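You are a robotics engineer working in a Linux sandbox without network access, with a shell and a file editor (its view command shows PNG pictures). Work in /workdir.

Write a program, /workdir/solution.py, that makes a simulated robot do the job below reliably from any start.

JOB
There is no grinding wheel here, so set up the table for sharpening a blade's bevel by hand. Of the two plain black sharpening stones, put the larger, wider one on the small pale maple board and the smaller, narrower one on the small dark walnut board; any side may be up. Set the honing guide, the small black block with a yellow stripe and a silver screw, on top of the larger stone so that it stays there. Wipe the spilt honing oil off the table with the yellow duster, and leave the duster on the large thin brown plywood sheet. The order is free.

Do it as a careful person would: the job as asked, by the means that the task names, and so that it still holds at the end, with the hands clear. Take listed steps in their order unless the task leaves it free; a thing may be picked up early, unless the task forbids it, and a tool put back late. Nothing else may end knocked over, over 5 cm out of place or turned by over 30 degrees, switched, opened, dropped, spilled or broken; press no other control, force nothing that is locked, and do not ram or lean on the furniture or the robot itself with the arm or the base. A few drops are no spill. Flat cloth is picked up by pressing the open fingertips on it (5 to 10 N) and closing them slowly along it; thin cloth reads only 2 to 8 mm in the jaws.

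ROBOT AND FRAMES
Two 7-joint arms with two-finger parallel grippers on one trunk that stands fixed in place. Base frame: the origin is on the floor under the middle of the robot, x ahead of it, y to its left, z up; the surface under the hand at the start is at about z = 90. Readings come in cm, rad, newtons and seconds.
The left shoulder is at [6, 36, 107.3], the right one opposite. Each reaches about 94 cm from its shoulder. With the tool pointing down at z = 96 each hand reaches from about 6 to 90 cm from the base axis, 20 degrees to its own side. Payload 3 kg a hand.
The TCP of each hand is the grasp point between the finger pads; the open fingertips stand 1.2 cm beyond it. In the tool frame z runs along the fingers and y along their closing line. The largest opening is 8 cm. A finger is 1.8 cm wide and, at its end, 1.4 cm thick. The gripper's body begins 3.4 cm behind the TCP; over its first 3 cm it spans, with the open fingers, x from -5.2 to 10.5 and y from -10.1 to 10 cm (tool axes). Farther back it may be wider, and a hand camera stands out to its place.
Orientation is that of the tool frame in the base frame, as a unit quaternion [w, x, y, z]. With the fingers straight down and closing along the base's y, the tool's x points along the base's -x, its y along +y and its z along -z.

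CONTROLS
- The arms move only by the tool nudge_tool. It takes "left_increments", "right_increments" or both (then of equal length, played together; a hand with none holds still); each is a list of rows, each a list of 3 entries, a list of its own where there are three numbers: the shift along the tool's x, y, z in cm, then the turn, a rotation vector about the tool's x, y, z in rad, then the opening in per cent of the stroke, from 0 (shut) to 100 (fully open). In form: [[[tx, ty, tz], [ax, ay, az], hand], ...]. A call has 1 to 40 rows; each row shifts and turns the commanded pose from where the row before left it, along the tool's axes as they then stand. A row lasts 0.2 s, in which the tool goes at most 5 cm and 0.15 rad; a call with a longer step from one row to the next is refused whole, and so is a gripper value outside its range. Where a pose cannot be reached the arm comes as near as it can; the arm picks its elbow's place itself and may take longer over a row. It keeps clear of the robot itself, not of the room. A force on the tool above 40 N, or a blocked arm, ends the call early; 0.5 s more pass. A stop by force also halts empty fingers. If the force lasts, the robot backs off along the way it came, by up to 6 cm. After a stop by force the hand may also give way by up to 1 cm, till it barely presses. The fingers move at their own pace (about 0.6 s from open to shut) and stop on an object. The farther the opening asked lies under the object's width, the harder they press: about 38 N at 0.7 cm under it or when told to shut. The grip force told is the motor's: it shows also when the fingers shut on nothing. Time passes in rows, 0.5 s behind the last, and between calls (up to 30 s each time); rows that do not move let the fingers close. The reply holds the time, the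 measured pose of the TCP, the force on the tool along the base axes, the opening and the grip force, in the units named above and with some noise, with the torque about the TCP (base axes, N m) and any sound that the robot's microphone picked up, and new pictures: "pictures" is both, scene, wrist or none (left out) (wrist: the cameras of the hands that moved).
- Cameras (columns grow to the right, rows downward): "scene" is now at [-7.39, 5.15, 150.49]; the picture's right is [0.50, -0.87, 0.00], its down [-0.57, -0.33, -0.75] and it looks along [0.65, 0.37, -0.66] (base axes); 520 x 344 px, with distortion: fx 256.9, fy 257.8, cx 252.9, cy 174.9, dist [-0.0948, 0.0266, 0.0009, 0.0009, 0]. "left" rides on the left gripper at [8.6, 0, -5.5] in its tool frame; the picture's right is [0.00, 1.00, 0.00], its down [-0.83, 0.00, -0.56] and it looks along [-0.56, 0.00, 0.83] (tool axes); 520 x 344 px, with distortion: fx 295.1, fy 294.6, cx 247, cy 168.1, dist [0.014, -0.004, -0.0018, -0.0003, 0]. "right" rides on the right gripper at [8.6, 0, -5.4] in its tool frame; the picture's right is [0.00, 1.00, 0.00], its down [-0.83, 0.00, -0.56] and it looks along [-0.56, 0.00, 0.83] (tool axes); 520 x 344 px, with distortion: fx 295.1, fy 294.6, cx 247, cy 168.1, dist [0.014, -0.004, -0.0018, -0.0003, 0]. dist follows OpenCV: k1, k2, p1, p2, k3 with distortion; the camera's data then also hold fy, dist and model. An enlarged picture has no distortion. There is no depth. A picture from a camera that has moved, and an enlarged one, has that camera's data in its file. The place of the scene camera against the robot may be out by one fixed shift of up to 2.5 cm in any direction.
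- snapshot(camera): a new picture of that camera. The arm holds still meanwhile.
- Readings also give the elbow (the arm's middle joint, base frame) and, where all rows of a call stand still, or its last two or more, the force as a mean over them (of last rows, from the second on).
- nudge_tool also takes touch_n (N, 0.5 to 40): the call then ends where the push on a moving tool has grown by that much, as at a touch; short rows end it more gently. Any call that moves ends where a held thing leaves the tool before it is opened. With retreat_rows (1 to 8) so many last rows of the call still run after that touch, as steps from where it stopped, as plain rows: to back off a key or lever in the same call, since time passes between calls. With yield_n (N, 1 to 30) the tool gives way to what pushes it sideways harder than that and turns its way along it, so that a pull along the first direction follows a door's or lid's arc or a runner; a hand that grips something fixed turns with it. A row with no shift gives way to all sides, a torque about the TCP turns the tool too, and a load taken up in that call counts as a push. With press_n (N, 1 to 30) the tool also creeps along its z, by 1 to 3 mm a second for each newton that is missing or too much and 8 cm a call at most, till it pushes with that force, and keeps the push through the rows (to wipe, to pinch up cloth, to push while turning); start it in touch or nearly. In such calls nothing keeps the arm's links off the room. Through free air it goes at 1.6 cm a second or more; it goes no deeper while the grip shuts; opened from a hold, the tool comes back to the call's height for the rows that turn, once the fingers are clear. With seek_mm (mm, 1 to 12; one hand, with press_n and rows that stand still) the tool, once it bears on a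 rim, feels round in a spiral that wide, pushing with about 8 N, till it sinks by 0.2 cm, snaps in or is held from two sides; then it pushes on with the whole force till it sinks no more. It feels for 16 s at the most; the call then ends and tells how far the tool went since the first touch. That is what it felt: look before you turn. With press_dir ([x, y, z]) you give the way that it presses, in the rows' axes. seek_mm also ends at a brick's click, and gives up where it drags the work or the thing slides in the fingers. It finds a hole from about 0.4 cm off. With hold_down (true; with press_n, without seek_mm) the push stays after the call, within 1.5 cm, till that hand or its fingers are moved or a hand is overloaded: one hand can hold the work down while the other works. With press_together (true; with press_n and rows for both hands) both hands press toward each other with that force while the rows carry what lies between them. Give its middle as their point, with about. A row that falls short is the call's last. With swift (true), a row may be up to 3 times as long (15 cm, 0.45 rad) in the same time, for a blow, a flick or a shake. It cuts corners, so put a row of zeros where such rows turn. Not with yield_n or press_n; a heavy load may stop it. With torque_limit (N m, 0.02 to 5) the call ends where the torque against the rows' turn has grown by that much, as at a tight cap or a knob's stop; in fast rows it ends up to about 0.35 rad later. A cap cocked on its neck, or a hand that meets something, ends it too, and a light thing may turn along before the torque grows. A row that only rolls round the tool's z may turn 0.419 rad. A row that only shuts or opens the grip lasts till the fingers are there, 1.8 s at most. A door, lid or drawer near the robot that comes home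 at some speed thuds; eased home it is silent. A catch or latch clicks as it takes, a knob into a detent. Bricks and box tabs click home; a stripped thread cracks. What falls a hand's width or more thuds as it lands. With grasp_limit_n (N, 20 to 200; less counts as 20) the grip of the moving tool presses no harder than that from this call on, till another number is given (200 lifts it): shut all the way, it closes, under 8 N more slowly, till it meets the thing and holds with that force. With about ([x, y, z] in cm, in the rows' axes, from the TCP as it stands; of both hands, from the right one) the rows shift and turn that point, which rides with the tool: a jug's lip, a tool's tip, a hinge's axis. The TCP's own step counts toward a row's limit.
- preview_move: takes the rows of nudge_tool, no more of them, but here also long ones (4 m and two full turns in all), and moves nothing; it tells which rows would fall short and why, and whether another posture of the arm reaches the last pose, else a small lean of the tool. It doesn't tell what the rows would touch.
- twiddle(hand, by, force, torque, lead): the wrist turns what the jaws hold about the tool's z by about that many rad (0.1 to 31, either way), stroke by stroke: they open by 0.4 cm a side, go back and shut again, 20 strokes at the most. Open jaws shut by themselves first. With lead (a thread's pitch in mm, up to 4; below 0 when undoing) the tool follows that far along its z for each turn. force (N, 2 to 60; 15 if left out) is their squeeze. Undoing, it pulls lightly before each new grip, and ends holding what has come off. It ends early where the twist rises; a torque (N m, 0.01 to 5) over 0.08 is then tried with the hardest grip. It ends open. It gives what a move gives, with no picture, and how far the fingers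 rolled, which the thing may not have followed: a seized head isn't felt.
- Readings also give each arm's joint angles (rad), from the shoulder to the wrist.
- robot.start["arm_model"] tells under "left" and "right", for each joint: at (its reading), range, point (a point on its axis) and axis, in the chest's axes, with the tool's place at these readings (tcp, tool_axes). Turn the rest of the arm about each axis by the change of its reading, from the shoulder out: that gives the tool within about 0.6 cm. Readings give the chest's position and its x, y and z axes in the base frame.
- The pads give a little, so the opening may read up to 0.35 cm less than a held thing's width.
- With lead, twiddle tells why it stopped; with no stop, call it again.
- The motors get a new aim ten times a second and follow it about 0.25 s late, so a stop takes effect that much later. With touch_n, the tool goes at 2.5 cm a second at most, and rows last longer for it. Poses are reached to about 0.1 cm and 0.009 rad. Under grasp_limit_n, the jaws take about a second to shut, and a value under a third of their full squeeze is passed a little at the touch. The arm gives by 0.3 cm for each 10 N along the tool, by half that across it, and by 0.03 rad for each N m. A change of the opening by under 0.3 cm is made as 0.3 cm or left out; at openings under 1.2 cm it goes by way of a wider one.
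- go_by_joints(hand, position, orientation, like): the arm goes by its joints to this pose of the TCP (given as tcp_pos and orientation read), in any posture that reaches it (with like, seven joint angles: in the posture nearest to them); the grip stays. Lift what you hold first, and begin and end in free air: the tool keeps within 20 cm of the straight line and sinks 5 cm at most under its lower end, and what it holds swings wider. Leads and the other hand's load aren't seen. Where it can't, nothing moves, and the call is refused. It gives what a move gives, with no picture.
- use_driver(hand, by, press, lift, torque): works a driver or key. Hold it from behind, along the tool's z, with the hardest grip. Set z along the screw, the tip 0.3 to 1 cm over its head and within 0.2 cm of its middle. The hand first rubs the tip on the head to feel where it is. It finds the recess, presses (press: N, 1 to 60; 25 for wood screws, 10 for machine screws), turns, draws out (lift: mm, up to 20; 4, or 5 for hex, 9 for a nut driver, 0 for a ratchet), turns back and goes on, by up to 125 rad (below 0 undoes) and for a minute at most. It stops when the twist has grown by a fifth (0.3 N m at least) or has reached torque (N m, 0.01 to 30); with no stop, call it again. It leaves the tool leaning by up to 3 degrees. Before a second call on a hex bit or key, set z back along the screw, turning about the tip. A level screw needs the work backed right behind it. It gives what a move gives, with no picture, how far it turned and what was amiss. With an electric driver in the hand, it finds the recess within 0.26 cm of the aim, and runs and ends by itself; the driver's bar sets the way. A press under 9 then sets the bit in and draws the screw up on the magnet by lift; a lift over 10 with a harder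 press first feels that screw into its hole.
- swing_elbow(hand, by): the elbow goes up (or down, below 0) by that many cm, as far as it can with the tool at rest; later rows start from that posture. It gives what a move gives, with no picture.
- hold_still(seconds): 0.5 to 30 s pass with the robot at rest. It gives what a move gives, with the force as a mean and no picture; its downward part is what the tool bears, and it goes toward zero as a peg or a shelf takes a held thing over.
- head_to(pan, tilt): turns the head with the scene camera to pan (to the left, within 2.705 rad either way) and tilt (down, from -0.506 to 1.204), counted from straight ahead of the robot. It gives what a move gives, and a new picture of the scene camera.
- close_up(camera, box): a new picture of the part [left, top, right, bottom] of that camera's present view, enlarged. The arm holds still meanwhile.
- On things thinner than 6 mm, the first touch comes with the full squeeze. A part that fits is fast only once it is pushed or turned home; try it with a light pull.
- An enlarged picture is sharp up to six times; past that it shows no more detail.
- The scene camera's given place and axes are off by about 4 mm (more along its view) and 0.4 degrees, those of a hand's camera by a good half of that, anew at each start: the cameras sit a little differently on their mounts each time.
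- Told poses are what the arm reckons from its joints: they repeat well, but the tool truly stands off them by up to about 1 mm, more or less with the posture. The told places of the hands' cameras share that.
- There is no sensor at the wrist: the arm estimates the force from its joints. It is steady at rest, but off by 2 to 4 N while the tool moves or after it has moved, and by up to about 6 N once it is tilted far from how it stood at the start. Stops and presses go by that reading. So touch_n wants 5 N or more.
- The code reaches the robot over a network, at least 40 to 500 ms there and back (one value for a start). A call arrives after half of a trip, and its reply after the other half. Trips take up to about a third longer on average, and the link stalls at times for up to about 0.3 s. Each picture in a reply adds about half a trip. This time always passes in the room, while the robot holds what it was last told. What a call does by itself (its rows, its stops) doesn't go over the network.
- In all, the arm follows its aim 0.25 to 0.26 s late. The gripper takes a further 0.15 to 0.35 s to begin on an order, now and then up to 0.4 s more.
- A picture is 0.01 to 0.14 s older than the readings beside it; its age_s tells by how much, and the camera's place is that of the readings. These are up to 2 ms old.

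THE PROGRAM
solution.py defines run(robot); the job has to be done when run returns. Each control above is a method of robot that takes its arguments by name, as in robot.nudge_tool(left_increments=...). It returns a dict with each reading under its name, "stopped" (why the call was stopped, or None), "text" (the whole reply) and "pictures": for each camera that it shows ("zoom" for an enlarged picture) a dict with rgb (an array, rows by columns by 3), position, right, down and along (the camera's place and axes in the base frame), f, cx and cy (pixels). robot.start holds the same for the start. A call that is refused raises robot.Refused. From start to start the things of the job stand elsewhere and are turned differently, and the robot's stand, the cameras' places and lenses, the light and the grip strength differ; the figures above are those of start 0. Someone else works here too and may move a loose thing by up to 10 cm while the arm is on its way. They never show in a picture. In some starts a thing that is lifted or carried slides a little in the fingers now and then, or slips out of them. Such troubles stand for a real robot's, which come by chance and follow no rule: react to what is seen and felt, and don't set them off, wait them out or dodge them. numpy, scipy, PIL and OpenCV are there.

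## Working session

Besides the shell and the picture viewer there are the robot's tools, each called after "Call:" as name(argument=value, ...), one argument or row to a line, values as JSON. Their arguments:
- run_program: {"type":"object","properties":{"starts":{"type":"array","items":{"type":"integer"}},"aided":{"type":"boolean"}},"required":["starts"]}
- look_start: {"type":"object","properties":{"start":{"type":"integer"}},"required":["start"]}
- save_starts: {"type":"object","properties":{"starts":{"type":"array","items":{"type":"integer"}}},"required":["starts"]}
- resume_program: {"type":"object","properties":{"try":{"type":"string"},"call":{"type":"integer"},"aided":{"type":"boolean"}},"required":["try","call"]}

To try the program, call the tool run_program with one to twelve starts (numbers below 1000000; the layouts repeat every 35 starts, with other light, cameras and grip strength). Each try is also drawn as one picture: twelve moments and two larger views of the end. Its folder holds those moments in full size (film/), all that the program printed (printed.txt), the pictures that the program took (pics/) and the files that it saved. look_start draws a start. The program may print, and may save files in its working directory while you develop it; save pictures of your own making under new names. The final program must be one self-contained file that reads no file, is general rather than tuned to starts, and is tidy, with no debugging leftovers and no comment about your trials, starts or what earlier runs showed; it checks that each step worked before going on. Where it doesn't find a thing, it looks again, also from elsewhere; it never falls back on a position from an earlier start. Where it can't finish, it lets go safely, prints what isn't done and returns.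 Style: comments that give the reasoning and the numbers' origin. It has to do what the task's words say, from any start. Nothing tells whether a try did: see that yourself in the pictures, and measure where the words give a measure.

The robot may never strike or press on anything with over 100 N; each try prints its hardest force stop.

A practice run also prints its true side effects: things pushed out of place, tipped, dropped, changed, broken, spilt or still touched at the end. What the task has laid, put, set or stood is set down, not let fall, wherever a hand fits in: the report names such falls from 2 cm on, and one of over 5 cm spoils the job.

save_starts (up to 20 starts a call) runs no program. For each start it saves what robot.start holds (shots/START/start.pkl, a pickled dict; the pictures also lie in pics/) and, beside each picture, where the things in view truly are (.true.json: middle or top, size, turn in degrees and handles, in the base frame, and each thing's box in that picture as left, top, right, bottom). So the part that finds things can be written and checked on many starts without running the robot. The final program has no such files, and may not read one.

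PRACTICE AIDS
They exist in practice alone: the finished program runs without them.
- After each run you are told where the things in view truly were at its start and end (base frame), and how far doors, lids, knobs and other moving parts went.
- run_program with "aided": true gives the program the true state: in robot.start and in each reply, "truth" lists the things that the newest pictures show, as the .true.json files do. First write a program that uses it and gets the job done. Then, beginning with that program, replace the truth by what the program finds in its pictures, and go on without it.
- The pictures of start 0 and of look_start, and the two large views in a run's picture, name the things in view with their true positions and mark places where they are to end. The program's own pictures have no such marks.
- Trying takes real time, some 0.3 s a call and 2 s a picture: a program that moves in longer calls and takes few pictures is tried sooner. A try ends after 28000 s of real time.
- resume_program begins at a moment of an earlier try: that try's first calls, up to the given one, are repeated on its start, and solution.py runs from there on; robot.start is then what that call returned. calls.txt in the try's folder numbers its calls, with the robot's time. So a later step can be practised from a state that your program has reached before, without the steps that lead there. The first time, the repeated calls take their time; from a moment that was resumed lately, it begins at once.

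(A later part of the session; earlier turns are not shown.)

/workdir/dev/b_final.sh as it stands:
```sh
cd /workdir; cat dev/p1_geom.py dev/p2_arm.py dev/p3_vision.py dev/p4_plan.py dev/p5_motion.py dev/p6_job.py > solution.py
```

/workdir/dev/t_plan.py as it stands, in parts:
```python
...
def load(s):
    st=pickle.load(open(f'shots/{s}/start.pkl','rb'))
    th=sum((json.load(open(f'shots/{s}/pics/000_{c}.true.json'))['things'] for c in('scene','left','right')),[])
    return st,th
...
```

```bash
cd /workdir/dev && cat p3_vision.py
```

```text
# ------------------------------------------------------------------ seeing

CELL = 0.4            # of the plan of the bench; a pixel is about 0.17 cm from the survey's height
PLAN = np.stack(np.meshgrid(np.arange(-10, 130, CELL), np.arange(-120, 120, CELL), indexing="ij"), -1)
EDGES = np.array([(a, a | bit) for a in range(8) for bit in (1, 2, 4) if not a & bit])
# Corners of the tip and of the link of one finger in the tool frame, y counted from its pad.
FINGER = [list(product((-1.3, 1.3), (-0.3, 2.1), (-2.0, 1.6))),
          list(product((-1.3, 1.3), (0.5, 2.5), (-1.5, -0.5))) + list(product((-1.5, 1.5), (1.5, 5.0), (-4.0, -3.0)))]


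def ramp(value, zero, one):
    return np.clip((value - zero) / (one - zero), 0, 1)


def near(value, middle, width):
    """1 within `width` of the middle, fading to 0 at twice that."""
    return ramp(np.abs(value - middle), 2 * width, width)


def morph(mask, how, radius):
    disc = cv2.getStructuringElement(cv2.MORPH_ELLIPSE, (2 * round(radius) + 1,) * 2)
    return cv2.morphologyEx(mask.astype(np.uint8), how, disc) > 0


def widened(mask, cm):
    """A mask of the plan with a border of that width added, or taken away if it is negative."""
    if cm < 0:
        return ndimage.distance_transform_edt(mask) > -cm / CELL
    return ndimage.distance_transform_edt(~mask) <= cm / CELL if mask.any() else mask


def largest_part(mask):
    labels, count = ndimage.label(mask)
    return labels == 1 + np.bincount(labels.ravel())[1:].argmax() if count else mask


def pixels(image, uv):
    """The image's values at a table of pixel positions; 0 outside the picture."""
    parts = np.array_split(uv.astype(np.float32), len(uv) // 30000 + 1)       # OpenCV's limit on rows
    return np.concatenate([cv2.remap(image, part, None, cv2.INTER_LINEAR) for part in parts])


class View:
    """A picture of a hand's camera, freed of distortion, with its colours taken relative to
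    the bench's wood so that exposure and colour cast drop out:
    light = log of brightness, red = log of R/G, yellow = log of G/B."""

    def __init__(self, picture, hand):
        self.position = np.array(picture["position"], float)
        self.axes = np.column_stack([picture[key] for key in ("right", "down", "along")])
        self.lens = np.array([[picture["f"], 0, picture["cx"]], [0, picture["fy"], picture["cy"]], [0, 0, 1]])
        rgb = cv2.GaussianBlur(picture["rgb"].astype(np.float32), (0, 0), 0.8) + 1
        layers = cv2.undistort(np.dstack([rgb, np.ones_like(rgb[..., 0])]), self.lens, np.array(picture["dist"]))
        rgb, self.valid = np.maximum(layers[..., :3], 1), layers[..., 3] > 0.99
        for part, side in product(FINGER, (-1, 1)):
            points = (np.array(part) + (0, hand.width / 2, 0)) * (1, side, 1)
            self.valid &= ~self.outline(hand.pose[:3] + points @ hand.axes.T)
        self.colour = np.log(np.dstack([rgb.mean(2), rgb[..., 0] / rgb[..., 1], rgb[..., 1] / rgb[..., 2]]))
        self.light = self.red = self.yellow = None

    def project(self, points):
        seen = (points - self.position) @ self.axes
        return seen[..., :2] / np.maximum(seen[..., 2:], 0.5) * self.lens.diagonal()[:2] + self.lens[:2, 2]

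    def outline(self, points):
        """The pixels that a convex body with these corners covers."""
        mask = np.zeros(self.valid.shape, np.uint8)
        cv2.fillConvexPoly(mask, cv2.convexHull(np.round(self.project(points)).astype(np.int32)), 1)
        return mask > 0

    def free(self, hiding):
        """The pixels that neither the fingers nor any of these convex bodies may cover."""
        return self.valid & ~np.any([self.outline(corners) for corners in hiding], axis=0)

    def free_of_duster(self):
        return ~morph(self.likeness(DUSTER) > 0.5, cv2.MORPH_DILATE, 4)

    def sample(self, image, xy, height):
        """The image's values at a table of places."""
        return pixels(image.astype(np.float32), self.project(np.dstack([xy, np.broadcast_to(height, xy.shape[:2])])))

    def balance(self, tint):
        """Takes the bench's brightness from the pixels of its tint, a (red, yellow) pair."""
        wood = self.valid & (np.abs(self.colour[..., 1:] - tint) < 0.04).all(2) & (self.colour[..., 0] > 4.2)
        light = np.percentile(self.colour[wood, 0], 60) if wood.sum() > 500 else 5.1
        self.light, self.red, self.yellow = np.moveaxis(self.colour - (light, *tint), 2, 0).astype(np.float32)
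        return self

    def likeness(self, what):
        """From 0 to 1, whether each pixel could be of that material, in light or in shadow.

        Their (light, red, yellow): bench (0, 0, 0), its reddish plank (0, .10, .04), paper
        (.4, -.17, -.17), maple (.3, -.09, -.03), walnut (-.45, .03, -.02), plywood (-.2, .15, .18),
        oil (-.3, .01, .22), duster (-.2, .03, over .8), black (under -1.2).
        """
        light, red, yellow = self.light, self.red, self.yellow
        black = ramp(light, -0.55, -0.95)
        return {
            LARGE: lambda: black,
            SMALL: lambda: black,
            # Its stripes are narrow, its screw is grey and never far from black.
            GUIDE: lambda: np.maximum(ndimage.grey_closing(black, 7),
                                      ramp(red + yellow, -0.1, -0.2) * ndimage.grey_dilation(black, 15)),
            "bench": lambda: ramp(light, -0.6, -0.4) * near(red, 0.04, 0.08) * near(yellow, 0.015, 0.05),
            "oil": lambda: ramp(light, -1.0, -0.7) * near(red, 0.01, 0.05) * near(yellow, 0.27, 0.11),
            DUSTER: lambda: ramp(light, -1.7, -1.3) * ramp(yellow, 0.4, 0.7) * ramp(red, 0.35, 0.25),
            MAPLE: lambda: ramp(red - 0.3 * light, 0.12, 0.02) * near(yellow, -0.02, 0.09),
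            WALNUT: lambda: ramp(light, -0.1, -0.25) * ramp(light, -2.2, -1.7) * near(yellow, 0.02, 0.12),
            PLYWOOD: lambda: ramp(light, -1.1, -0.8) * near(red, 0.18, 0.08) * near(yellow, 0.22, 0.09),
        }[what]()

    def relief(self, name):
        """An image that steps up by 1 or more across that thing's outline, from outside to inside."""
        if name == MAPLE:
            return (self.light - 2 * self.red + self.yellow) / 0.25
        if name == PLYWOOD:
            return (self.red + self.yellow) / 0.15
        if name == GUIDE:
            return -ndimage.grey_opening(self.light, 7) / 0.5
        return -self.light / (0.27 if name == WALNUT else 0.5)


def bench_tint(views):
    """The commonest tint near that of pale wood, (.17, .14) give or take .06 of colour cast."""
    colours = np.vstack([view.colour[view.valid & (view.colour[..., 0] > 4.5), 1:] for view in views])
    counts, *ticks = np.histogram2d(*colours.T, bins=80, range=[(0, 0.4)] * 2)
    tints = np.stack(np.meshgrid(*(t[:-1] + 0.0025 for t in ticks), indexing="ij"), -1)
    weight = ndimage.gaussian_filter(counts, 2.5) * np.exp(-((tints - (0.17, 0.14)) ** 2).sum(-1) / (2 * 0.06 ** 2))
    return tints.reshape(-1, 2)[weight.argmax()]


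def plan_of(views, what, height=TABLE, hiding=(), places=PLAN):
    """For each place, the mean likeness to that material in the views that show it, or NaN."""
    sums = np.zeros(places.shape[:2] + (2,))
    for view in views:
        shown = view.free(hiding) & (view.light > -1.3)
        if what != DUSTER:
            shown &= view.free_of_duster()
        sums += view.sample(np.dstack([view.likeness(what) * shown, shown]), places, height)
    return np.where(sums[..., 1] > 0.9, sums[..., 0] / np.maximum(sums[..., 1], 0.9), np.nan)


@dataclass(frozen=True)
class Fit:
    """How the pictures bear a box out, in cm of its outline: edge found, wrong colour, in view."""
    box: Box
    found: float
    wrong: float
    seen: float

    @property
    def merit(self):
        """Near 1 if all is right; a few cm of outline alone count for little."""
        return (self.found - self.wrong) / (self.seen + 6.0)

    @property
    def rank(self):
        """The merit with more weight on how much was seen, for choosing between rival places."""
        return (self.found - self.wrong) / (self.seen + 18.0)

    def sure(self, lenient):
        """A good match, and more outline than one view of a block shows (up to 20 cm)."""
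        if lenient:
            return self.merit > 0.35 and self.found > 12
        return self.merit > (0.45 if self.box.name == GUIDE else 0.55) and self.found > 24


class Finder:
    """Finds one block or board by matching its outline, known from its size, with the edges
    in some pictures. Edges, unlike colours, hold up in the shadow of the hand."""

    def __init__(self, views, name, others, hiding=()):
        self.views, self.name, self.layers = views, name, []
        self.supports = [box for box in others if name in BLOCK_SIZE and (box.name in BOARD_SIZE or name == GUIDE)]
        hiding = [*hiding, *(box.grown(0.25).corners() for box in others if box.name in BLOCK_SIZE)]
        for view in views:
            shown = view.free(hiding) & (name in BLOCK_SIZE or view.free_of_duster())
            self.layers.append(np.dstack([view.relief(name), view.likeness(name), shown]).astype(np.float32))

    def weigh(self, k, size, centres, axes, reach):
        """Rows of (found, wrong, seen) in view k for boxes of one size, comparing the pixels
        `reach` cm to either side of the outline."""
        view, layers, size = self.views[k], self.layers[k], np.array(size)
        if self.name in BLOCK_SIZE:                   # rounded edges make them look a little smaller
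            size = size - 0.15
        elif self.name != WALNUT:                     # the sides are shaded: only the top shows its colour
            centres, size = centres + size[2] / 2 * UP, size * (1, 1, 0)
        # An edge is on the outline if just one of its two faces is turned to the camera.
        eye = (view.position - centres)[:, None] @ axes
        box, edge = np.nonzero((eye * CORNERS[EDGES].sum(1) > size / 2).sum(2) == 1)
        ends = (centres[:, None] + (CORNERS * size) @ axes.transpose(0, 2, 1))[box[:, None], EDGES[edge]]
        scale = view.lens[0, 0] / np.maximum((ends.mean(1) - view.position) @ view.axes[:, 2], 3.0)
        uv = view.project(ends)
        run = uv[:, 1] - uv[:, 0]
        length = np.linalg.norm(run, axis=1) + 1e-6
        out = run[:, ::-1] * (1, -1) / length[:, None]
        out *= (np.sign((out * (uv[:, 0] - view.project(centres)[box])).sum(1)) * np.maximum(2.0, reach * scale))[:, None]
        points = uv[:, :1] + np.linspace(0.1, 0.9, 9)[:, None] * run[:, None]
        inside, outside = pixels(layers, points - out[:, None]), pixels(layers, points + out[:, None])
        step = ramp(inside[..., 0] - outside[..., 0], 0.3, 1.0)
        shown = (inside[..., 2] > 0.99) & (outside[..., 2] > 0.99)
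        wrong = 1 - inside[..., 1]
        if self.name in BLOCK_SIZE:                   # black that goes on outside is the floor, not a block
            wrong += 0.6 * inside[..., 1] * outside[..., 1] * (1 - step)
        return np.column_stack([np.bincount(box, (value * shown).mean(1) * length / scale, len(centres))
                                for value in (step * inside[..., 1], wrong, 1)])

    def weigh_all(self, size, centres, axes, reach, play=0.0):
        """The same over all views, each of which may be off sideways by `play` cm."""
        total, count = 0, len(centres)
        shifts = play * np.array(list(product((0, -1, 1, -0.5, 0.5), repeat=2)) if play else [(0, 0)])
        for k, view in enumerate(self.views):
            moved = (centres[:, None] + shifts @ view.axes[:, :2].T).reshape(-1, 3)
            weights = self.weigh(k, size, moved, np.repeat(axes, len(shifts), 0), reach).reshape(count, -1, 3)
            total = total + weights[np.arange(count), (weights[..., 0] - weights[..., 1]).argmax(1)]
        return total

    def climb(self, size, place, guesses, reaches, lever):
        """Improves each guess, a few numbers that `place` turns into centre and axes, from coarse
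        to fine; the last is an angle with that lever. Gives the guesses and their weights."""
        count, length = guesses.shape
        moves = np.array(list(product((0.0, -1.0, 1.0), repeat=length)))
        moves[:, -1] /= lever
        for reach, stride in product(reaches, (0.8, 0.5, 0.3)):
            tries = (guesses[:, None] + moves * stride * reach).reshape(-1, length)
            weights = sum(self.weigh_all(size, *place(tries), share * reach) for share in (1.0, 0.5))
            best = (weights[:, 0] - weights[:, 1]).reshape(count, -1).argmax(1)
            guesses = tries.reshape(count, -1, length)[np.arange(count), best]
        # The cameras' told places are off by about 0.3 cm, so several views disagree by as much.
        play = 0.4 if len(self.views) > 1 else 0.0
        return guesses, self.weigh_all(size, *place(guesses), 0.5 if self.name in BOARD_SIZE else 0.3, play)

    def resting(self, size):
        """How (x, y, yaw) place a box of that size on whatever is under its middle."""
        return lambda rows: (np.column_stack([rows[:, :2], support_height(rows[:, :2], self.supports) + size[2] / 2]),
                             turned(rows[:, 2]))

    def settle(self, size, guesses):
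        place, coarse = self.resting(size), 1.3 if self.name in BOARD_SIZE else 0.7
        rows, weights = self.climb(size, place, guesses, coarse * np.array([1, 0.6, 0.35]), np.hypot(*size[:2]) / 2)
        feet = place(rows)[0][:, 2] - size[2] / 2
        return [Fit(Box(self.name, size, row[:2], row[2], foot), *weight) for row, foot, weight in zip(rows, feet, weights)]

    def refit(self, box):
        return self.settle(box.size, np.array([[*box.xy, box.yaw]]))[0]

    def search(self, region, sizes=None):
        """The best fits with the middle in that region of the plan, by default lying on any side."""
        board = self.name in BOARD_SIZE
        stride = 4 if board else 2
        places = PLAN[::stride, ::stride][region[::stride, ::stride]]
        a, b, c = (BOARD_SIZE if board else BLOCK_SIZE)[self.name]
        fits = []
        for size in sizes or ([(a, b, c)] if board else [(a, b, c), (c, a, b), (b, c, a)]):
            place = self.resting(size)
            # Only places at which the box's middle could be of the right material are tried.
            height = place(np.column_stack([places, np.zeros(len(places))]))[0][:, 2:]
            votes = np.zeros((len(places), 2))
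            for view, layers in zip(self.views, self.layers):
                shown = view.valid if board else layers[..., 2]
                could = np.where(layers[..., 2], layers[..., 1], 0.8) * shown       # a board may be covered
                blurred = cv2.blur(np.dstack([could, shown]).astype(np.float32), (41, 41) if board else (9, 9))
                votes += view.sample(blurred, places[:, None], height)[:, 0]
            share = votes[:, 0] / (votes[:, 1] + 0.1)
            seeds = places[np.argsort(-share)[:min(1500 if board else 500, np.sum(share > 0.45))]]
            if not len(seeds):
                continue
            lever = np.hypot(*size[:2]) / 2
            yaws = np.arange(0, np.pi, np.pi / np.clip(round(2.2 * lever), 8, 24))
            rows = np.column_stack([np.repeat(seeds, len(yaws), 0), np.tile(yaws, len(seeds))])
            found, wrong, seen = self.weigh_all(size, *place(rows), 1.3 if board else 0.7).T
            rows, starts = rows[np.argsort(-(found - wrong) / (seen + 12))], []
            while len(rows) and len(starts) < 10:
                starts.append(rows[0])
                apart = np.hypot(np.linalg.norm(rows[:, :2] - rows[0, :2], axis=1),
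                                 lever * wrap(rows[:, 2] - rows[0, 2], np.pi))
                rows = rows[apart > 0.8 * stride]
            fits += self.settle(size, np.array(starts))
        return sorted(fits, key=lambda fit: -fit.rank)


class Scene:
    """Where everything is, as far as the pictures have shown it."""

    def __init__(self):
        self.things = {}              # blocks and boards by name
        self.cloth = Patch([], CELL)
        self.oil = Patch([], CELL)    # what is left of the oil
        self.spill = None             # the oil as first seen
        self.zone = None              # mask of the plan: the bench top, up to the drawing

    def others(self, name):
        return [box for box in self.things.values() if box.name != name]

    def hiding(self):
        return [box.grown(0.4).corners() for box in self.things.values() if box.name in BLOCK_SIZE]

    def read(self, views, before, lenient=False):
        """Finds everything afresh. Returns what is not sure yet, with the place of a hint or None."""
        cloth = largest_part(morph(plan_of(views, DUSTER, TABLE + 1) > 0.5, cv2.MORPH_OPEN, 2))
        self.cloth = Patch(PLAN[cloth], CELL)
        solid = morph((plan_of(views, "bench") > 0.5) | widened(cloth, 1.5), cv2.MORPH_OPEN, 2)
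        self.things, fits = {}, {}

        def odds(fit):
            """Things are likelier to be where they were last seen."""
            last = before.get(fit.box.name)
            return fit.rank + 0.12 * (last is not None and np.linalg.norm(fit.box.centre - last.centre) < 2.0)

        def take(name, found):
            if found:
                fits[name] = max(found, key=odds)
                self.things[name] = fits[name].box

        around = widened(largest_part(solid), 10)
        for name in BOARD_SIZE:
            take(name, Finder(views, name, []).search(around))
        for board in self.things.values():
            solid |= board.inset(PLAN) > -0.5
        # Closing fills the notch that a block near the edge leaves, yet takes in little of the dark floor.
        self.zone = ndimage.binary_fill_holes(widened(widened(largest_part(solid), 7), -7))
        # The smaller outline also fits fairly well into the larger stone, so they are chosen as a pair.
        stones = [Finder(views, name, self.others(name)).search(self.zone) for name in (LARGE, SMALL)]
        pairs = [pair for pair in product(*stones) if np.linalg.norm(pair[0].box.xy - pair[1].box.xy) > 2.4]
        for fit in max(pairs, key=lambda pair: odds(pair[0]) + odds(pair[1]), default=()):
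            take(fit.box.name, [fit])
        take(GUIDE, Finder(views, GUIDE, self.others(GUIDE)).search(self.zone))
        for name, box in list(self.things.items()):
            take(name, [Finder(views, name, self.others(name)).refit(box)])
        self.read_oil(views)

        unsure = {name: fits[name].box.xy if name in fits else None for name in (*BOARD_SIZE, *BLOCK_SIZE)
                  if name not in fits or not fits[name].sure(lenient)}
        if self.cloth.area < 40:
            unsure[DUSTER] = self.cloth.xy
        return unsure

    def read_oil(self, views):
        """Finds the puddle or, once that is known, what is left of it, if the pictures show that."""
        if self.spill is None:
            olive = (plan_of(views, "oil", hiding=self.hiding()) > 0.5) & widened(self.zone, -1.5)
            olive &= support_height(PLAN, [box.grown(0.5) for box in self.things.values()]) == TABLE
            # Glare leaves white streaks in the puddle.
            puddle = largest_part(morph(morph(olive, cv2.MORPH_CLOSE, 2), cv2.MORPH_OPEN, 2))
            if puddle.sum() * CELL ** 2 > 6:
                self.spill = self.oil = Patch(PLAN[ndimage.binary_fill_holes(puddle)], CELL)
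            return
        fine = 0.1
        places = self.spill.xy + np.stack(np.meshgrid(*[np.arange(-6, 6, fine)] * 2, indexing="ij"), -1)
        olive = plan_of(views, "oil", hiding=self.hiding(), places=places)
        hidden = np.isnan(olive) | (support_height(places, [box.grown(0.3) for box in self.things.values()]) > TABLE)
        # Specks under 3 mm across are the wood's grain or the camera's.
        left = morph((olive > 0.4) & ~hidden, cv2.MORPH_OPEN, 1)
        if left.sum() * fine ** 2 > 0.25:
            self.oil = Patch(places[left], fine)
        elif np.mean(hidden[self.spill.covers(places)]) < 0.2:
            self.oil = Patch([], fine)

    def finder(self, view, name, held):
        """A finder for one near picture, some of which may be hidden by a block in the fingers."""
        if held is None:
            return Finder([view], name, self.others(name))
        others = [box for box in self.others(name) if box.name != held.name]
        return Finder([view], name, others, [held.grown(0.3).corners()])

    def follow(self, view, name, held):
        """Finds that thing again in one picture, as far as 12 cm from where it was."""
        box = self.things[name]
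        finder = self.finder(view, name, held)
        stay = finder.refit(box)
        found = finder.search((np.linalg.norm(PLAN - box.xy, axis=-1) < 12) & widened(self.zone, 1), [box.size])
        fit = found[0] if found and found[0].merit > max(0.45, stay.merit + 0.15) else stay
        if fit.merit < 0.25 or fit.wrong > 0.3 * fit.seen:
            raise Trouble(f"the {name} is not where it was")
        self.things[name] = fit.box

    def gone(self, view, name, held):
        """Does the picture clearly show that the thing is no longer in its place?"""
        fit = self.finder(view, name, held).refit(self.things[name])
        if name in BOARD_SIZE:
            return fit.seen > 20 and fit.found < 0.35 * fit.seen
        return fit.seen > 10 and fit.wrong > 0.45 * fit.seen

    def duster_stayed(self, view):
        """Is there cloth where it should be, and no more than a fringe of it elsewhere?"""
        yellow, should = plan_of([view], DUSTER, TABLE + 1, self.hiding()), self.cloth.covers(PLAN)
        return (np.sum((yellow < 0.5) & widened(should, -1.5)) + np.sum((yellow > 0.5) & ~widened(should, 2.0))
                < 0.04 * should.sum())
```

```bash
cd /workdir/dev && cat fake2.py par.sh hook_log.py lg.py vt.py
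```

```text
"""Kinematic stand-in with random layouts; vision replaced by truth + noise."""
import sys,json,pickle,copy,os,time,io,contextlib,types,traceback
import numpy as np
from scipy.spatial.transform import Rotation as Rot
S=types.ModuleType('S'); sys.modules['S']=S
exec(compile(''.join(open(f'/workdir/dev/{p}.py').read() for p in 'p1_geom p2_arm p3_vision p4_plan p5_motion p6_job'.split()),'sol','exec'),S.__dict__)
from S import *
NM={'honing guide':GUIDE,'figured maple sample':MAPLE,'walnut cover plate':WALNUT,'thin plywood offcut':PLYWOOD}
STANDS=[(0,(57.2,70),0),(0,(52.2,70),8),(0,(47.2,75.2),18),(0,(42.2,80),12),(0,(42.2,80),4),(0,(57.2,80),7)]+[(-45,(93.5,26.7),k) for k in(1,3,9,11,14)]+[(-45,(93.5,5.5),k) for k in(13,16,19)]+[(-45,(93.5,16),2)]
def square(c,yaw,h=10.8):
    g=np.array(list(product(np.arange(-h,h,.4),repeat=2))); return Patch(c+g@turned(yaw)[:2,:2].T,.4)
def disc(c,r):
    g=np.array(list(product(np.arange(-r,r,.4),repeat=2))); return Patch(c+g[np.hypot(*g.T)<r],.4)
def apart(a,b,gap):
    return max(a.inset(b.surface(.7)).max(),b.inset(a.surface(.7)).max())<-gap
class Fake:
    class Refused(Exception): pass
    def __init__(s,n):
        s.rng=r=np.random.default_rng(n); s.notes=[]; s.B={}
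        if n<20:
            k=n; th=sum((json.load(open(f'/workdir/shots/{n}/pics/000_{c}.true.json'))['things'] for c in('scene','left','right')),[])
            for t in th:
                name=NM.get(t['name']) or (t['name']=='sharpening stone' and (LARGE if max(t['size'])>10.65 else SMALL))
                if name: s.B[name]=Box(name,{**BOARD_SIZE,**BLOCK_SIZE}[name],np.array(t['centre'][:2]),np.radians(t['yaw']+90*(name in BOARD_SIZE)),90.)
                if 'duster' in t['name']: c=np.array(t['centre'][:2]); a=0 if c[1]>50 else -45
        else: a,c,k=STANDS[r.integers(len(STANDS))]
        s.a=a=np.radians(a); s.c=c=np.array(c); s.R0=R=turned(a)[:2,:2]; s.cloth=square(c,a+.15); s.oil=disc(c+R@(-15.4,-18.5)+R@(-1,1),3.1)
        while n>=20 and len(s.B)<6:
            s.B={}
            for name,lo,hi in ((PLYWOOD,(-1,-67),(6,-59)),(MAPLE,(-7,-43),(12,-29)),(WALNUT,(0,-28),(12,-14)),(LARGE,(-21,-68),(4,-9)),(SMALL,(-21,-68),(2,-9)),(GUIDE,(-21,-68),(-4,-35))):
                for _ in range(50):
                    yaw=r.uniform(0,np.pi) if name!=PLYWOOD else r.choice([0,np.pi/2,np.pi/2])+r.normal(0,.05)
                    b=Box(name,{**BOARD_SIZE,**BLOCK_SIZE}[name],c+R@r.uniform(lo,hi),a+yaw,90.)
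                    if all(apart(b,o,1.5) for o in s.B.values()) and s.oil.distance(b)>1 and (name in BOARD_SIZE or s.cloth.distance(b)>1): s.B[name]=b; break
        s.start=pickle.load(open(f'/workdir/shots/{k}/start.pkl','rb')); s.arms={h:Arm(s.start,h) for h in HANDS}
        s.p={h:np.array(s.start[h+'_tcp_pos']) for h in HANDS}; s.R={h:np.diag([-1.,1,-1]) for h in HANDS}; s.w={h:8. for h in HANDS}; s.held={h:None for h in HANDS}; s.t=0
        s.slip=r.uniform(5,200) if n>=1000 and r.random()<.6 else 1e9; s.mover=r.integers(1,12) if n>=1000 and r.random()<.6 else -1; s.down=None
    def note(s,t):
        if t not in s.notes: s.notes.append(t); print('!',t)
    def on_table(s,xy):
        x,y=(xy-s.c)@s.R0; return -22<x<16 and -69<y<15
    def rd(s,stopped=None):
        r={'t':s.t,'stopped':stopped,'text':''}
        for h in HANDS:
            q=Rot.from_matrix(s.R[h]).as_quat()
            r.update({h+'_tcp_pos':s.p[h].round(2).tolist(),h+'_orientation':[q[3],*q[:3]],h+'_gripper_width':round(s.w[h],2)})
        return r
    def hold_still(s,seconds): return s.rd()
    def pose(s,h):
        A=s.R[h]; yaw=np.arctan2(-A[0,1],A[1,1]); return s.arms[h].wound([*s.p[h],yaw,np.arctan2(A[:,2]@heading(yaw),-A[2,2])])
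    def go_by_joints(s,hand,position,orientation,like):
        s.p[hand]=np.array(position); s.R[hand]=Rot.from_quat([*orientation[1:],orientation[0]]).as_matrix(); s.t+=3
        s.check(hand,[s.pose(hand)])
        if position[2]<125:
            s.mover-=1
            if s.mover==0: s.move_thing()
        return s.rd()
    def move_thing(s):
        name=s.rng.choice(list(s.B)); b=s.B[name]
        if b.foot>90 or any(o.foot>90 and b.inset(o.xy)>0 for o in s.B.values()) or s.cloth.distance(b)<0: return
        for _ in range(30):
            m=replace(b,xy=b.xy+s.rng.uniform(4,10)*heading(s.rng.uniform(0,7))[:2])
            if s.on_table(m.xy) and all(apart(m,o,1.) for o in s.B.values() if o is not b) and s.cloth.distance(m)>1 and (not s.oil.area or s.oil.distance(m)>1):
                s.B[name]=m; print('# moved',name[:2]); return
    def check(s,h,poses):
        arm=s.arms[h]; poses=np.array(poses); J,c=arm.solve(poses); tcp=arm.forward(J)[0]
        if np.linalg.norm(tcp-poses[:,:3],axis=1).max()>1.5: s.note('REACH')
        elif np.isinf(c).any(): s.note('elbow/limit')
        o=s.arms['left' if h=='right' else 'right']
        if o.distance(poses).min()<24.8: s.note('SHOULDER %.0f'%o.distance(poses).min())
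        if np.linalg.norm(poses[:,:2]-s.p[o.hand][:2],axis=1).min()<27: s.note('HANDS')
        hn=s.held[h] and s.held[h][0]
        bl=[b for b in s.B.values() if b.name!=hn and b.name in BLOCK_SIZE and b.name!=s.near(h)]
        if bl and Obstacles(bl).clearance(arm,poses,s.w[h]).min()<-.1: s.note('HIT')
    def near(s,h):
        return min(BLOCK_SIZE,key=lambda n:np.linalg.norm(s.B[n].centre+[0,0,s.B[n].size[2]/2]-s.p[h]))
    def drop(s,h,slip):
        name=s.held[h][0]; s.held[h]=None; r=s.rng
        if name==DUSTER:
            xy=s.p[h][:2] if s.down is None or slip else .45*s.p[h][:2]+.55*s.down
            s.cloth=disc(xy+r.normal(0,1.3,2),r.uniform(6,7.7)); return
        b=s.B[name]; others=[o for o in s.B.values() if o.name!=name]
        if slip:
            x,y,z=BLOCK_SIZE[name]
            for k in range(200):
                size=[(x,y,z),(z,x,y),(y,z,x)][r.integers(3) if name==GUIDE or r.random()<.5 else 0]
                m=replace(b,size=size,xy=b.xy+r.normal(0,2+k*.05,2),yaw=r.uniform(0,3.2),foot=90.)
                on=[o for o in others if not apart(m,o,0.1)]
                if s.on_table(m.xy) and (not on or len(on)==1 and on[0].name in BOARD_SIZE and on[0].inset(m.xy)>1.5): break
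            b=m; others=[o for o in others if o.name in BOARD_SIZE]
        s.B[name]=replace(b,foot=float(support_height(b.xy,[o for o in others if o.top<b.foot+3])))
    def nudge_tool(s,**k):
        h='left' if 'left_increments' in k else 'right'; rows=k[h+'_increments']; assert 0<len(rows)<=40; s.t+=.7; poses=[]; why=None
        for d,a,g in rows:
            assert np.linalg.norm(d)<=5 and np.linalg.norm(a)<=.15
            s.t+=.2; s.p[h]=s.p[h]+s.R[h]@d; s.R[h]=s.R[h]@Rot.from_rotvec(a).as_matrix(); w=g/12.5; poses.append(s.pose(h))
            if s.held[h] is None and w<s.w[h]:
                for n in BLOCK_SIZE:
                    b=s.B[n]
                    if np.linalg.norm(s.p[h][:2]-b.xy)<1.9 and b.foot<s.p[h][2]<b.top:
                        al=s.R[h][:,1]@b.axes; wd=b.size[np.abs(al).argmax()]
                        if w<wd:
                            b=replace(b,yaw=b.yaw+wrap(poses[-1][3]-b.yaw,np.pi/2)); s.held[h]=(n,((b.centre-s.p[h])@s.R[h])*(1,0,1),s.R[h].T@b.axes,wd)
                if 'press_n' in k and w<.8 and s.cloth.covers(s.p[h]):
                    s.held[h]=(DUSTER,None,None,.8); s.hang=np.linalg.norm(s.cloth.points-s.p[h][:2],axis=1).max() if s.cloth.area>300 else 17
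            if s.held[h] and w>s.held[h][3]: s.drop(h,False)
            s.w[h]=s.held[h][3] if s.held[h] else w
            if s.held[h]:
                if 'press_n' not in k and 'touch_n' not in k: s.slip-=np.linalg.norm(d)*(.3 if s.held[h][0]==DUSTER else 1)
                if s.held[h][0]==DUSTER:
                    if s.p[h][2]-s.hang>90: s.down=s.p[h][:2].copy()
                    if 'press_n' in k and s.oil.area and np.linalg.norm(s.oil.xy-s.p[h][:2])<2: s.oil=Patch([],.1)
                else:
                    n,c,A,_=s.held[h]; c=s.p[h]+s.R[h]@c; A=s.R[h]@A; b=s.B[n]; b=s.B[n]=replace(b,xy=c[:2],yaw=np.arctan2(A[1,0],A[0,0]),foot=c[2]-b.size[2]/2)
                    others=[o for o in s.B.values() if o.name!=n]; sup=support_height(b.surface(.7)[:,:2],others).max()
                    if b.foot<sup-.02 and 'touch_n' in k: why='as was asked'; break
                    if b.foot<sup-.35: s.note('LOADHIT')
                if s.slip<0:
                    s.slip=1e9; print('# slip',s.held[h][0][:2]); s.drop(h,True); s.w[h]=0.; why='the held thing left the tool'; break
        s.check(h,poses[::2]+poses[-1:]); return s.rd(why)
    def seen(s,name,sd=.22):
        b=s.B[name]; return replace(b,xy=b.xy+s.rng.normal(0,sd,2),yaw=b.yaw+s.rng.normal(0,.04 if name in BLOCK_SIZE else .01))
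    def verdict(s):
        B=s.B; out=[n[:2] for n in BLOCK_SIZE if abs(B[n].foot-B[BELONGS_ON[n]].top)>.1 or B[BELONGS_ON[n]].inset(B[n].xy)<.3]
        return out+['oil']*bool(s.oil.area)+['du']*bool(B[PLYWOOD].inset(s.cloth.xy)<4)
class NoView:
    def __init__(s,*a): pass
    def balance(s,t): return s
S.View=NoView; S.bench_tint=lambda v:0; Hand.look=lambda h:NoView()
def read(j,views,before,lenient=False):
    f=j.robot; j.things={n:f.seen(n) for n in f.B}; j.cloth=f.cloth; j.oil=f.oil; j.spill=j.spill or f.oil
    j.zone=np.zeros(PLAN.shape[:2],bool); x,y=np.moveaxis((PLAN-f.c)@f.R0,2,0); j.zone=(x>-25)&(x<17)&(y>-72)&(y<25)|(f.B[PLYWOOD].inset(PLAN)>0); return {}
def follow(j,view,name,held):
    if j.robot.B[name].size!=j.things[name].size: raise Trouble('not there')
    j.things[name]=j.robot.seen(name,.18)
Job.read=read; Job.follow=follow; Job.duster_stayed=lambda j,v:True
Job.gone=lambda j,v,n,h:np.linalg.norm(j.robot.B[n].xy-j.things[n].xy)>2.5 and min(np.linalg.norm(j.things[n].xy-p[:2]) for p in j.robot.p.values() if p[2]<125 or 1)<20
_sd=Job.set_down
def sd(j,hand,*a):
    placing=[x for x in a if isinstance(x,np.ndarray)][0]
    print('#',hand.name[0],hand.load.block.name[:2],'park' if hand.load.seen_at(placing).foot<90.4 else 'home','t%.0f'%np.degrees(placing[4]),placing[:2].round(0)); _sd(j,hand,*a)
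Job.set_down=sd; _ud=Job.use_duster
def ud(j,arm,p,w,l):
    print('# du',arm.hand[0],'off %.1f'%np.linalg.norm(p[:2]-j.cloth.xy),'wipe' if w is not None else '','lay%.0f t%.0f'%(np.linalg.norm(l[:2]-j.things[PLYWOOD].xy),np.degrees(l[4]))); _ud(j,arm,p,w,l)
Job.use_duster=ud
def one(n):
    f=Fake(n); t0=time.time(); o=io.StringIO()
    with contextlib.redirect_stdout(o):
        try: S.run(f)
        except Exception: print('CRASH',traceback.format_exc()[-700:])
    v=f.verdict(); return f"{n} {'FAIL%s'%v if v else 'ok'} t={f.t:.0f} cpu={time.time()-t0:.0f} "+' | '.join(l.replace('# ','') for l in o.getvalue().split('\n') if l)
if __name__=='__main__':
    for n in list(eval(sys.argv[1]))[int(sys.argv[-2])::int(sys.argv[-1])]: print(one(n),flush=True)
cd /workdir/dev; export OMP_NUM_THREADS=1 OPENBLAS_NUM_THREADS=1; python3 "$@" 0 2 > /tmp/a.txt 2>&1 & cd /workdir/dev; python3 "$@" 1 2 > /tmp/b.txt 2>&1; wait; cat /tmp/a.txt /tmp/b.txt

# ---------------- development only
import pickle, time, inspect
_T0=time.time(); _LOG=[]; _TR=[]
def _pr(*a): _TR.append(" ".join(map(str,a)))
class _Spy:
    def __init__(s,robot): s._r=robot; s.start=robot.start; s.Refused=robot.Refused; s.truth=robot.start.get('truth'); s.last=dict(robot.start); s.n=0; s.keep('start',robot.start)
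    def keep(s,tag,r,extra=None):
        for cam,p in (r.get('pictures') or {}).items():
            q=dict(p); q['rgb']=cv2.imencode('.png',p['rgb'][...,::-1])[1]
            _LOG.append(dict(tag=tag,n=s.n,cam=cam,pic=q,truth=r.get('truth'),reading={k:v for k,v in s.last.items() if k not in('pictures','truth','text')},extra=extra))
    def __getattr__(s,name):
        f=getattr(s._r,name)
        def g(**k):
            st=[fr.function for fr in inspect.stack()[1:9] if fr.function not in('call','nudge','move','g','run','work','next_step','_run','<module>','w','look','<listcomp>')]
            tag='<'.join(st[:3]); s.n+=1
            try: r=f(**k)
            except s.Refused as e: _pr(s.n,name,tag,'REFUSED',e); raise
            s.last.update(r)
            if r.get('pictures'):
                s.truth=r.get('truth'); h=_JOB.hands.get(k.get('camera'))
                ld=h.load if h else None
                s.keep(tag,r,dict(load=(ld.block.name,ld.block.size,ld.width,ld.centre,ld.axes) if isinstance(ld,Grip) else ld,things={n:(b.size,b.xy,b.yaw,b.foot) for n,b in _JOB.things.items()}))
            h='left' if 'left_increments' in k or k.get('hand')=='left' else 'right'
            if 't' in r and name!='hold_still':
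                o=r[h+'_orientation']
                _pr(f"{s.n} t{r['t']:.0f} w{time.time()-_T0:.0f} {h[0]} {name[:5]} {tag} p{r[h+'_tcp_pos']} F{r[h+'_force']} w{r[h+'_gripper_width']} el{r[h+'_elbow']} q4 {r[h+'_joint angles'][3]}",(r['stopped'] or '')[:150], *[l for l in r['text'].split('\n') if 'sound' in l or 'hear' in l])
            return r
        return g
_NAMES={'honing guide':GUIDE,'figured maple sample':MAPLE,'walnut cover plate':WALNUT,'thin plywood offcut':PLYWOOD}
_TRUE={}
def _true(job):
    for e in _LOG[-12:]:
        for t in e['truth'] or []:
            n=_NAMES.get(t['name'])
            if t['name']=='sharpening stone': n=LARGE if max(t['size'])>10.65 else SMALL
            if n: _TRUE[n]=t
    return _TRUE
def _cmp(job,b):
    t=_true(job).get(b.name); s='%s(%.1f %.1f %.1f y%.0f h%.1f)'%(b.name[:2],*b.xy,b.foot,np.degrees(wrap(b.yaw,np.pi)),b.size[2])
    if t: s+='[e%.1f %.1f z%.1f a%.0f t%d]'%(*(b.xy-t['centre'][:2]),b.foot-t['foot_top_z'][0],np.degrees(wrap(b.yaw-np.radians(t['yaw']),np.pi/2)),t['tilt'])
    return s
def _wrap(name,after):
    f=getattr(Job,name)
    def w(self,*a,**k):
        try: r=f(self,*a,**k)
        except Trouble as e: _pr('!!',name,e); raise
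        after(self,r,*a); return r
    w.__name__=name; setattr(Job,name,w)
_wrap('read',lambda j,r,*a:_pr('## read',len(a[0]),*[_cmp(j,b) for b in j.things.values()],'cloth %.0f'%j.cloth.area,j.cloth.xy,'oil %.1f'%j.oil.area,'unsure',list(r)))
_wrap('look_at',lambda j,r,h,n:_pr('## look',_cmp(j,r),'HELD '+_cmp(j,h.held) if h.held else '','DOUBT %s'%dict(j.missed) if j.doubt else ''))
for _n in('pick_up','set_down','use_duster','move_block'): _wrap(_n,lambda *a:0)
_run=run
_init=Job.__init__
def _i(self,robot):
    global _JOB; _JOB=self; _init(self,robot)
Job.__init__=_i
def run(robot):
    try: _run(_Spy(robot))
    finally: pickle.dump(_LOG,open("log.pkl","wb")); open("trace.txt","w").write("\n".join(_TR))
import pickle,cv2,numpy as np
def load_log(d):
    L=pickle.load(open(f'/workdir/runs/{d}/log.pkl','rb'))
    for e in L:
        e['pic']['rgb']=np.ascontiguousarray(cv2.imdecode(e['pic']['rgb'],1)[...,::-1])
    return L
def sheet(ims,out,cols=4,sc=1.0,labels=None):
    o=[]
    for k,im in enumerate(ims):
        if im.ndim==2: im=np.dstack([im]*3)
        im=np.ascontiguousarray(np.clip(im,0,255).astype(np.uint8)[...,::-1])
        if sc!=1: im=cv2.resize(im,None,fx=sc,fy=sc,interpolation=cv2.INTER_AREA if sc<1 else cv2.INTER_CUBIC)
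        if labels: cv2.putText(im,str(labels[k]),(3,12),0,0.4,(0,255,255),1)
        o.append(im)
    h=max(i.shape[0] for i in o); w=max(i.shape[1] for i in o)
    rows=(len(o)+cols-1)//cols
    M=np.zeros((rows*h,cols*w,3),np.uint8)
    for k,i in enumerate(o): M[k//cols*h:k//cols*h+i.shape[0],k%cols*w:k%cols*w+i.shape[1]]=i
    cv2.imwrite('/workdir/view/'+out,M)
"""helpers for vision development"""
import sys,glob,os,time,json,pickle
sys.path.insert(0,'/workdir/dev')
from lg import *
def build(*parts):
    src=''.join(open(f'/workdir/dev/{p}.py').read() for p in parts)
    return src
NAMES={'honing guide':'honing guide','figured maple sample':'maple board','walnut cover plate':'walnut board','thin plywood offcut':'plywood sheet'}
def tboxes(truth,G):
    out={}
    for t in truth or []:
        n=t['name']; name=NAMES.get(n)
        if n=='sharpening stone': name=G['LARGE'] if max(t['size'])>10.65 else G['SMALL']
        if not name: continue
        if name in G['BOARD_SIZE']: out[name]=G['Box'](name,G['BOARD_SIZE'][name],np.array(t['centre'][:2]),np.radians(t['yaw']+90),t['foot_top_z'][0])
        else: out[name]=G['Box'](name,G['BLOCK_SIZE'][name],np.array(t['centre'][:2]),np.radians(t['yaw']),t['foot_top_z'][0])
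    return out
def survey_sets():
    return sorted([os.path.basename(d) for d in glob.glob('/workdir/runs/00[56]_*')],key=lambda s:int(s.split('start')[1]))
def oil_of(truth):
    d=[t for t in truth if 'duster' in t['name']][0]; cc=np.array(d['centre'][:2]); a=0 if cc[1]>50 else -np.pi/4
    R=np.array([[np.cos(a),-np.sin(a)],[np.sin(a),np.cos(a)]]); return cc+R@[-15.4,-18.5]
from types import SimpleNamespace as NS
from scipy.spatial.transform import Rotation as _R
def mkhand(e):
    r=e['reading']; c=e['cam']; q=r[c+'_orientation']
    return NS(width=r[c+'_gripper_width'],pose=np.array(r[c+'_tcp_pos']),axes=_R.from_quat([*q[1:],q[0]]).as_matrix(),name=c)
def crop(e,v,boxes,S=4,half=130,cols=((0,255,0),(255,0,0),(0,128,255)),G=None):
    im=cv2.undistort(e['pic']['rgb'],v.lens,np.array(e['pic']['dist'])); c=v.project(boxes[0].centre)
    im=im.copy(); im[~v.valid]//=2
    M=np.array([[S,0,half-S*c[0]],[0,S,half-S*c[1]]]); im=cv2.warpAffine(im,M,(2*half,2*half),flags=cv2.INTER_CUBIC)
    im=(255*(im/255.)**.7).astype(np.uint8)
    for b,col in zip(boxes,cols):
        uv=np.clip((v.project(b.corners())-c)*S+half,-5000,5000)
        cv2.polylines(im,[cv2.convexHull(uv.astype(np.int32))],True,col,1)
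    return im
def balanced(E,G):
    V=[G['View'](e['pic'],mkhand(e)) for e in E]; T={}
    for c in ('left','right'):
        vs=[v for v,e in zip(V,E) if e['cam']==c]
        if vs: T[c]=G['bench_tint'](vs)
        for v in vs: v.balance(T[c])
    return V,T
```

```bash
cd /workdir/dev && cp -r /workdir/dev /workdir/dev_bak1 && sh b_final.sh && time sh par.sh fake2.py "[4,12,16,19,11,0]" | cut -c1-900
```

```text
4 FAIL['ho'] t=475 cpu=35 l la home t-31 [50. 43.] | du l off 0.0 wipe lay0 t0 | l sm home t-31 [50. 62.] | ! SHOULDER 25 | r ho park t-0 [33. 36.] | ! SHOULDER 23 | ! REACH | r ho park t-0 [37. 34.] | r ho park t-0 [33. 36.] | r ho park t-0 [37. 34.] | r ho park t-0 [33. 36.] | r ho park t-0 [37. 34.] | r ho park t-0 [33. 36.] | r ho park t-0 [37. 34.] | r ho park t-0 [33. 36.] | r ho park t-0 [37. 34.] | r ho park t-0 [33. 36.] | r ho park t-0 [37. 34.] | Not done: the honing guide is not on the larger stone.
16 ok t=198 cpu=10 r la home t-0 [ 72. -25.] | du l off 6.0 wipe lay0 t-39 | r sm home t-22 [82. -6.] | r ho home t-0 [ 72. -25.]
11 ok t=199 cpu=11 l sm home t-31 [85.  7.] | du l off 0.0 wipe lay0 t0 | r la home t-0 [66. -1.] | l ho home t-0 [66. -1.]
12 FAIL['ho'] t=479 cpu=28 l sm home t-12 [54. 53.] | du l off 0.0 wipe lay0 t0 | l la home t-22 [38. 45.] | r ho park t-0 [30. 21.] | r ho park t-0 [30. 15.] | r ho park t-0 [30. 19.] | r ho park t-0 [30. 23.] | r ho park t-0 [30. 21.] | r ho park t-0 [30. 15.] | r ho park t-0 [30. 21.] | r ho park t-0 [30. 15.] | r ho park t-0 [30. 15.] | r ho park t-0 [30. 19.] | r ho park t-0 [30. 15.] | r ho park t-0 [30. 15.] | Not done: the honing guide is not on the larger stone.
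19 ok t=245 cpu=9 du l off 6.0 wipe lay53 t0 | du r off 0.0  lay0 t0 | r sm home t-22 [83. -6.] | r la home t-31 [ 73. -26.] | r ho home t-0 [ 72. -25.]
0 ok t=196 cpu=10 l la home t-22 [65. 33.] | l sm home t-0 [63. 48.] | du l off 0.0 wipe lay0 t0 | l ho home t-0 [63. 33.]
real	0m56.152s
user	1m43.141s
sys	0m0.299s
```

```bash
cd /workdir && ls runs | head -60; python3 - <<'E'
import json,glob
import numpy as np
for n in range(20):
    th=sum((json.load(open(f'/workdir/shots/{n}/pics/000_{c}.true.json'))['things'] for c in('scene','left','right')),[])
    d={}
    for t in th:
        k=t['name'][:6]
        if k=='sharpe': k='L' if max(t['size'])>10.65 else 'S'
        d[k]=(round(t['centre'][0]),round(t['centre'][1]),round(t['yaw']))
    print(n,{k:d[k] for k in sorted(d)})
E
```

```text
002_start7
003_start0
003_start1
003_start12
003_start13
004_start0
004_start1
004_start13
004_start18
005_start10
005_start11
005_start14
005_start15
005_start2
005_start3
005_start4
005_start5
005_start6
005_start7
005_start8
005_start9
006_start35
006_start36
006_start39
006_start42
006_start44
006_start45
006_start47
006_start48
006_start51
006_start52
006_start53
006_start54
007_start11
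007_start12
007_start16
007_start17
007_start19
007_start2
007_start3
007_start4
007_start5
007_start54
007_start7
007_start8
008_start4Traceback (most recent call last):
  File "<stdin>", line 9, in <module>
KeyError: 'yaw'
```

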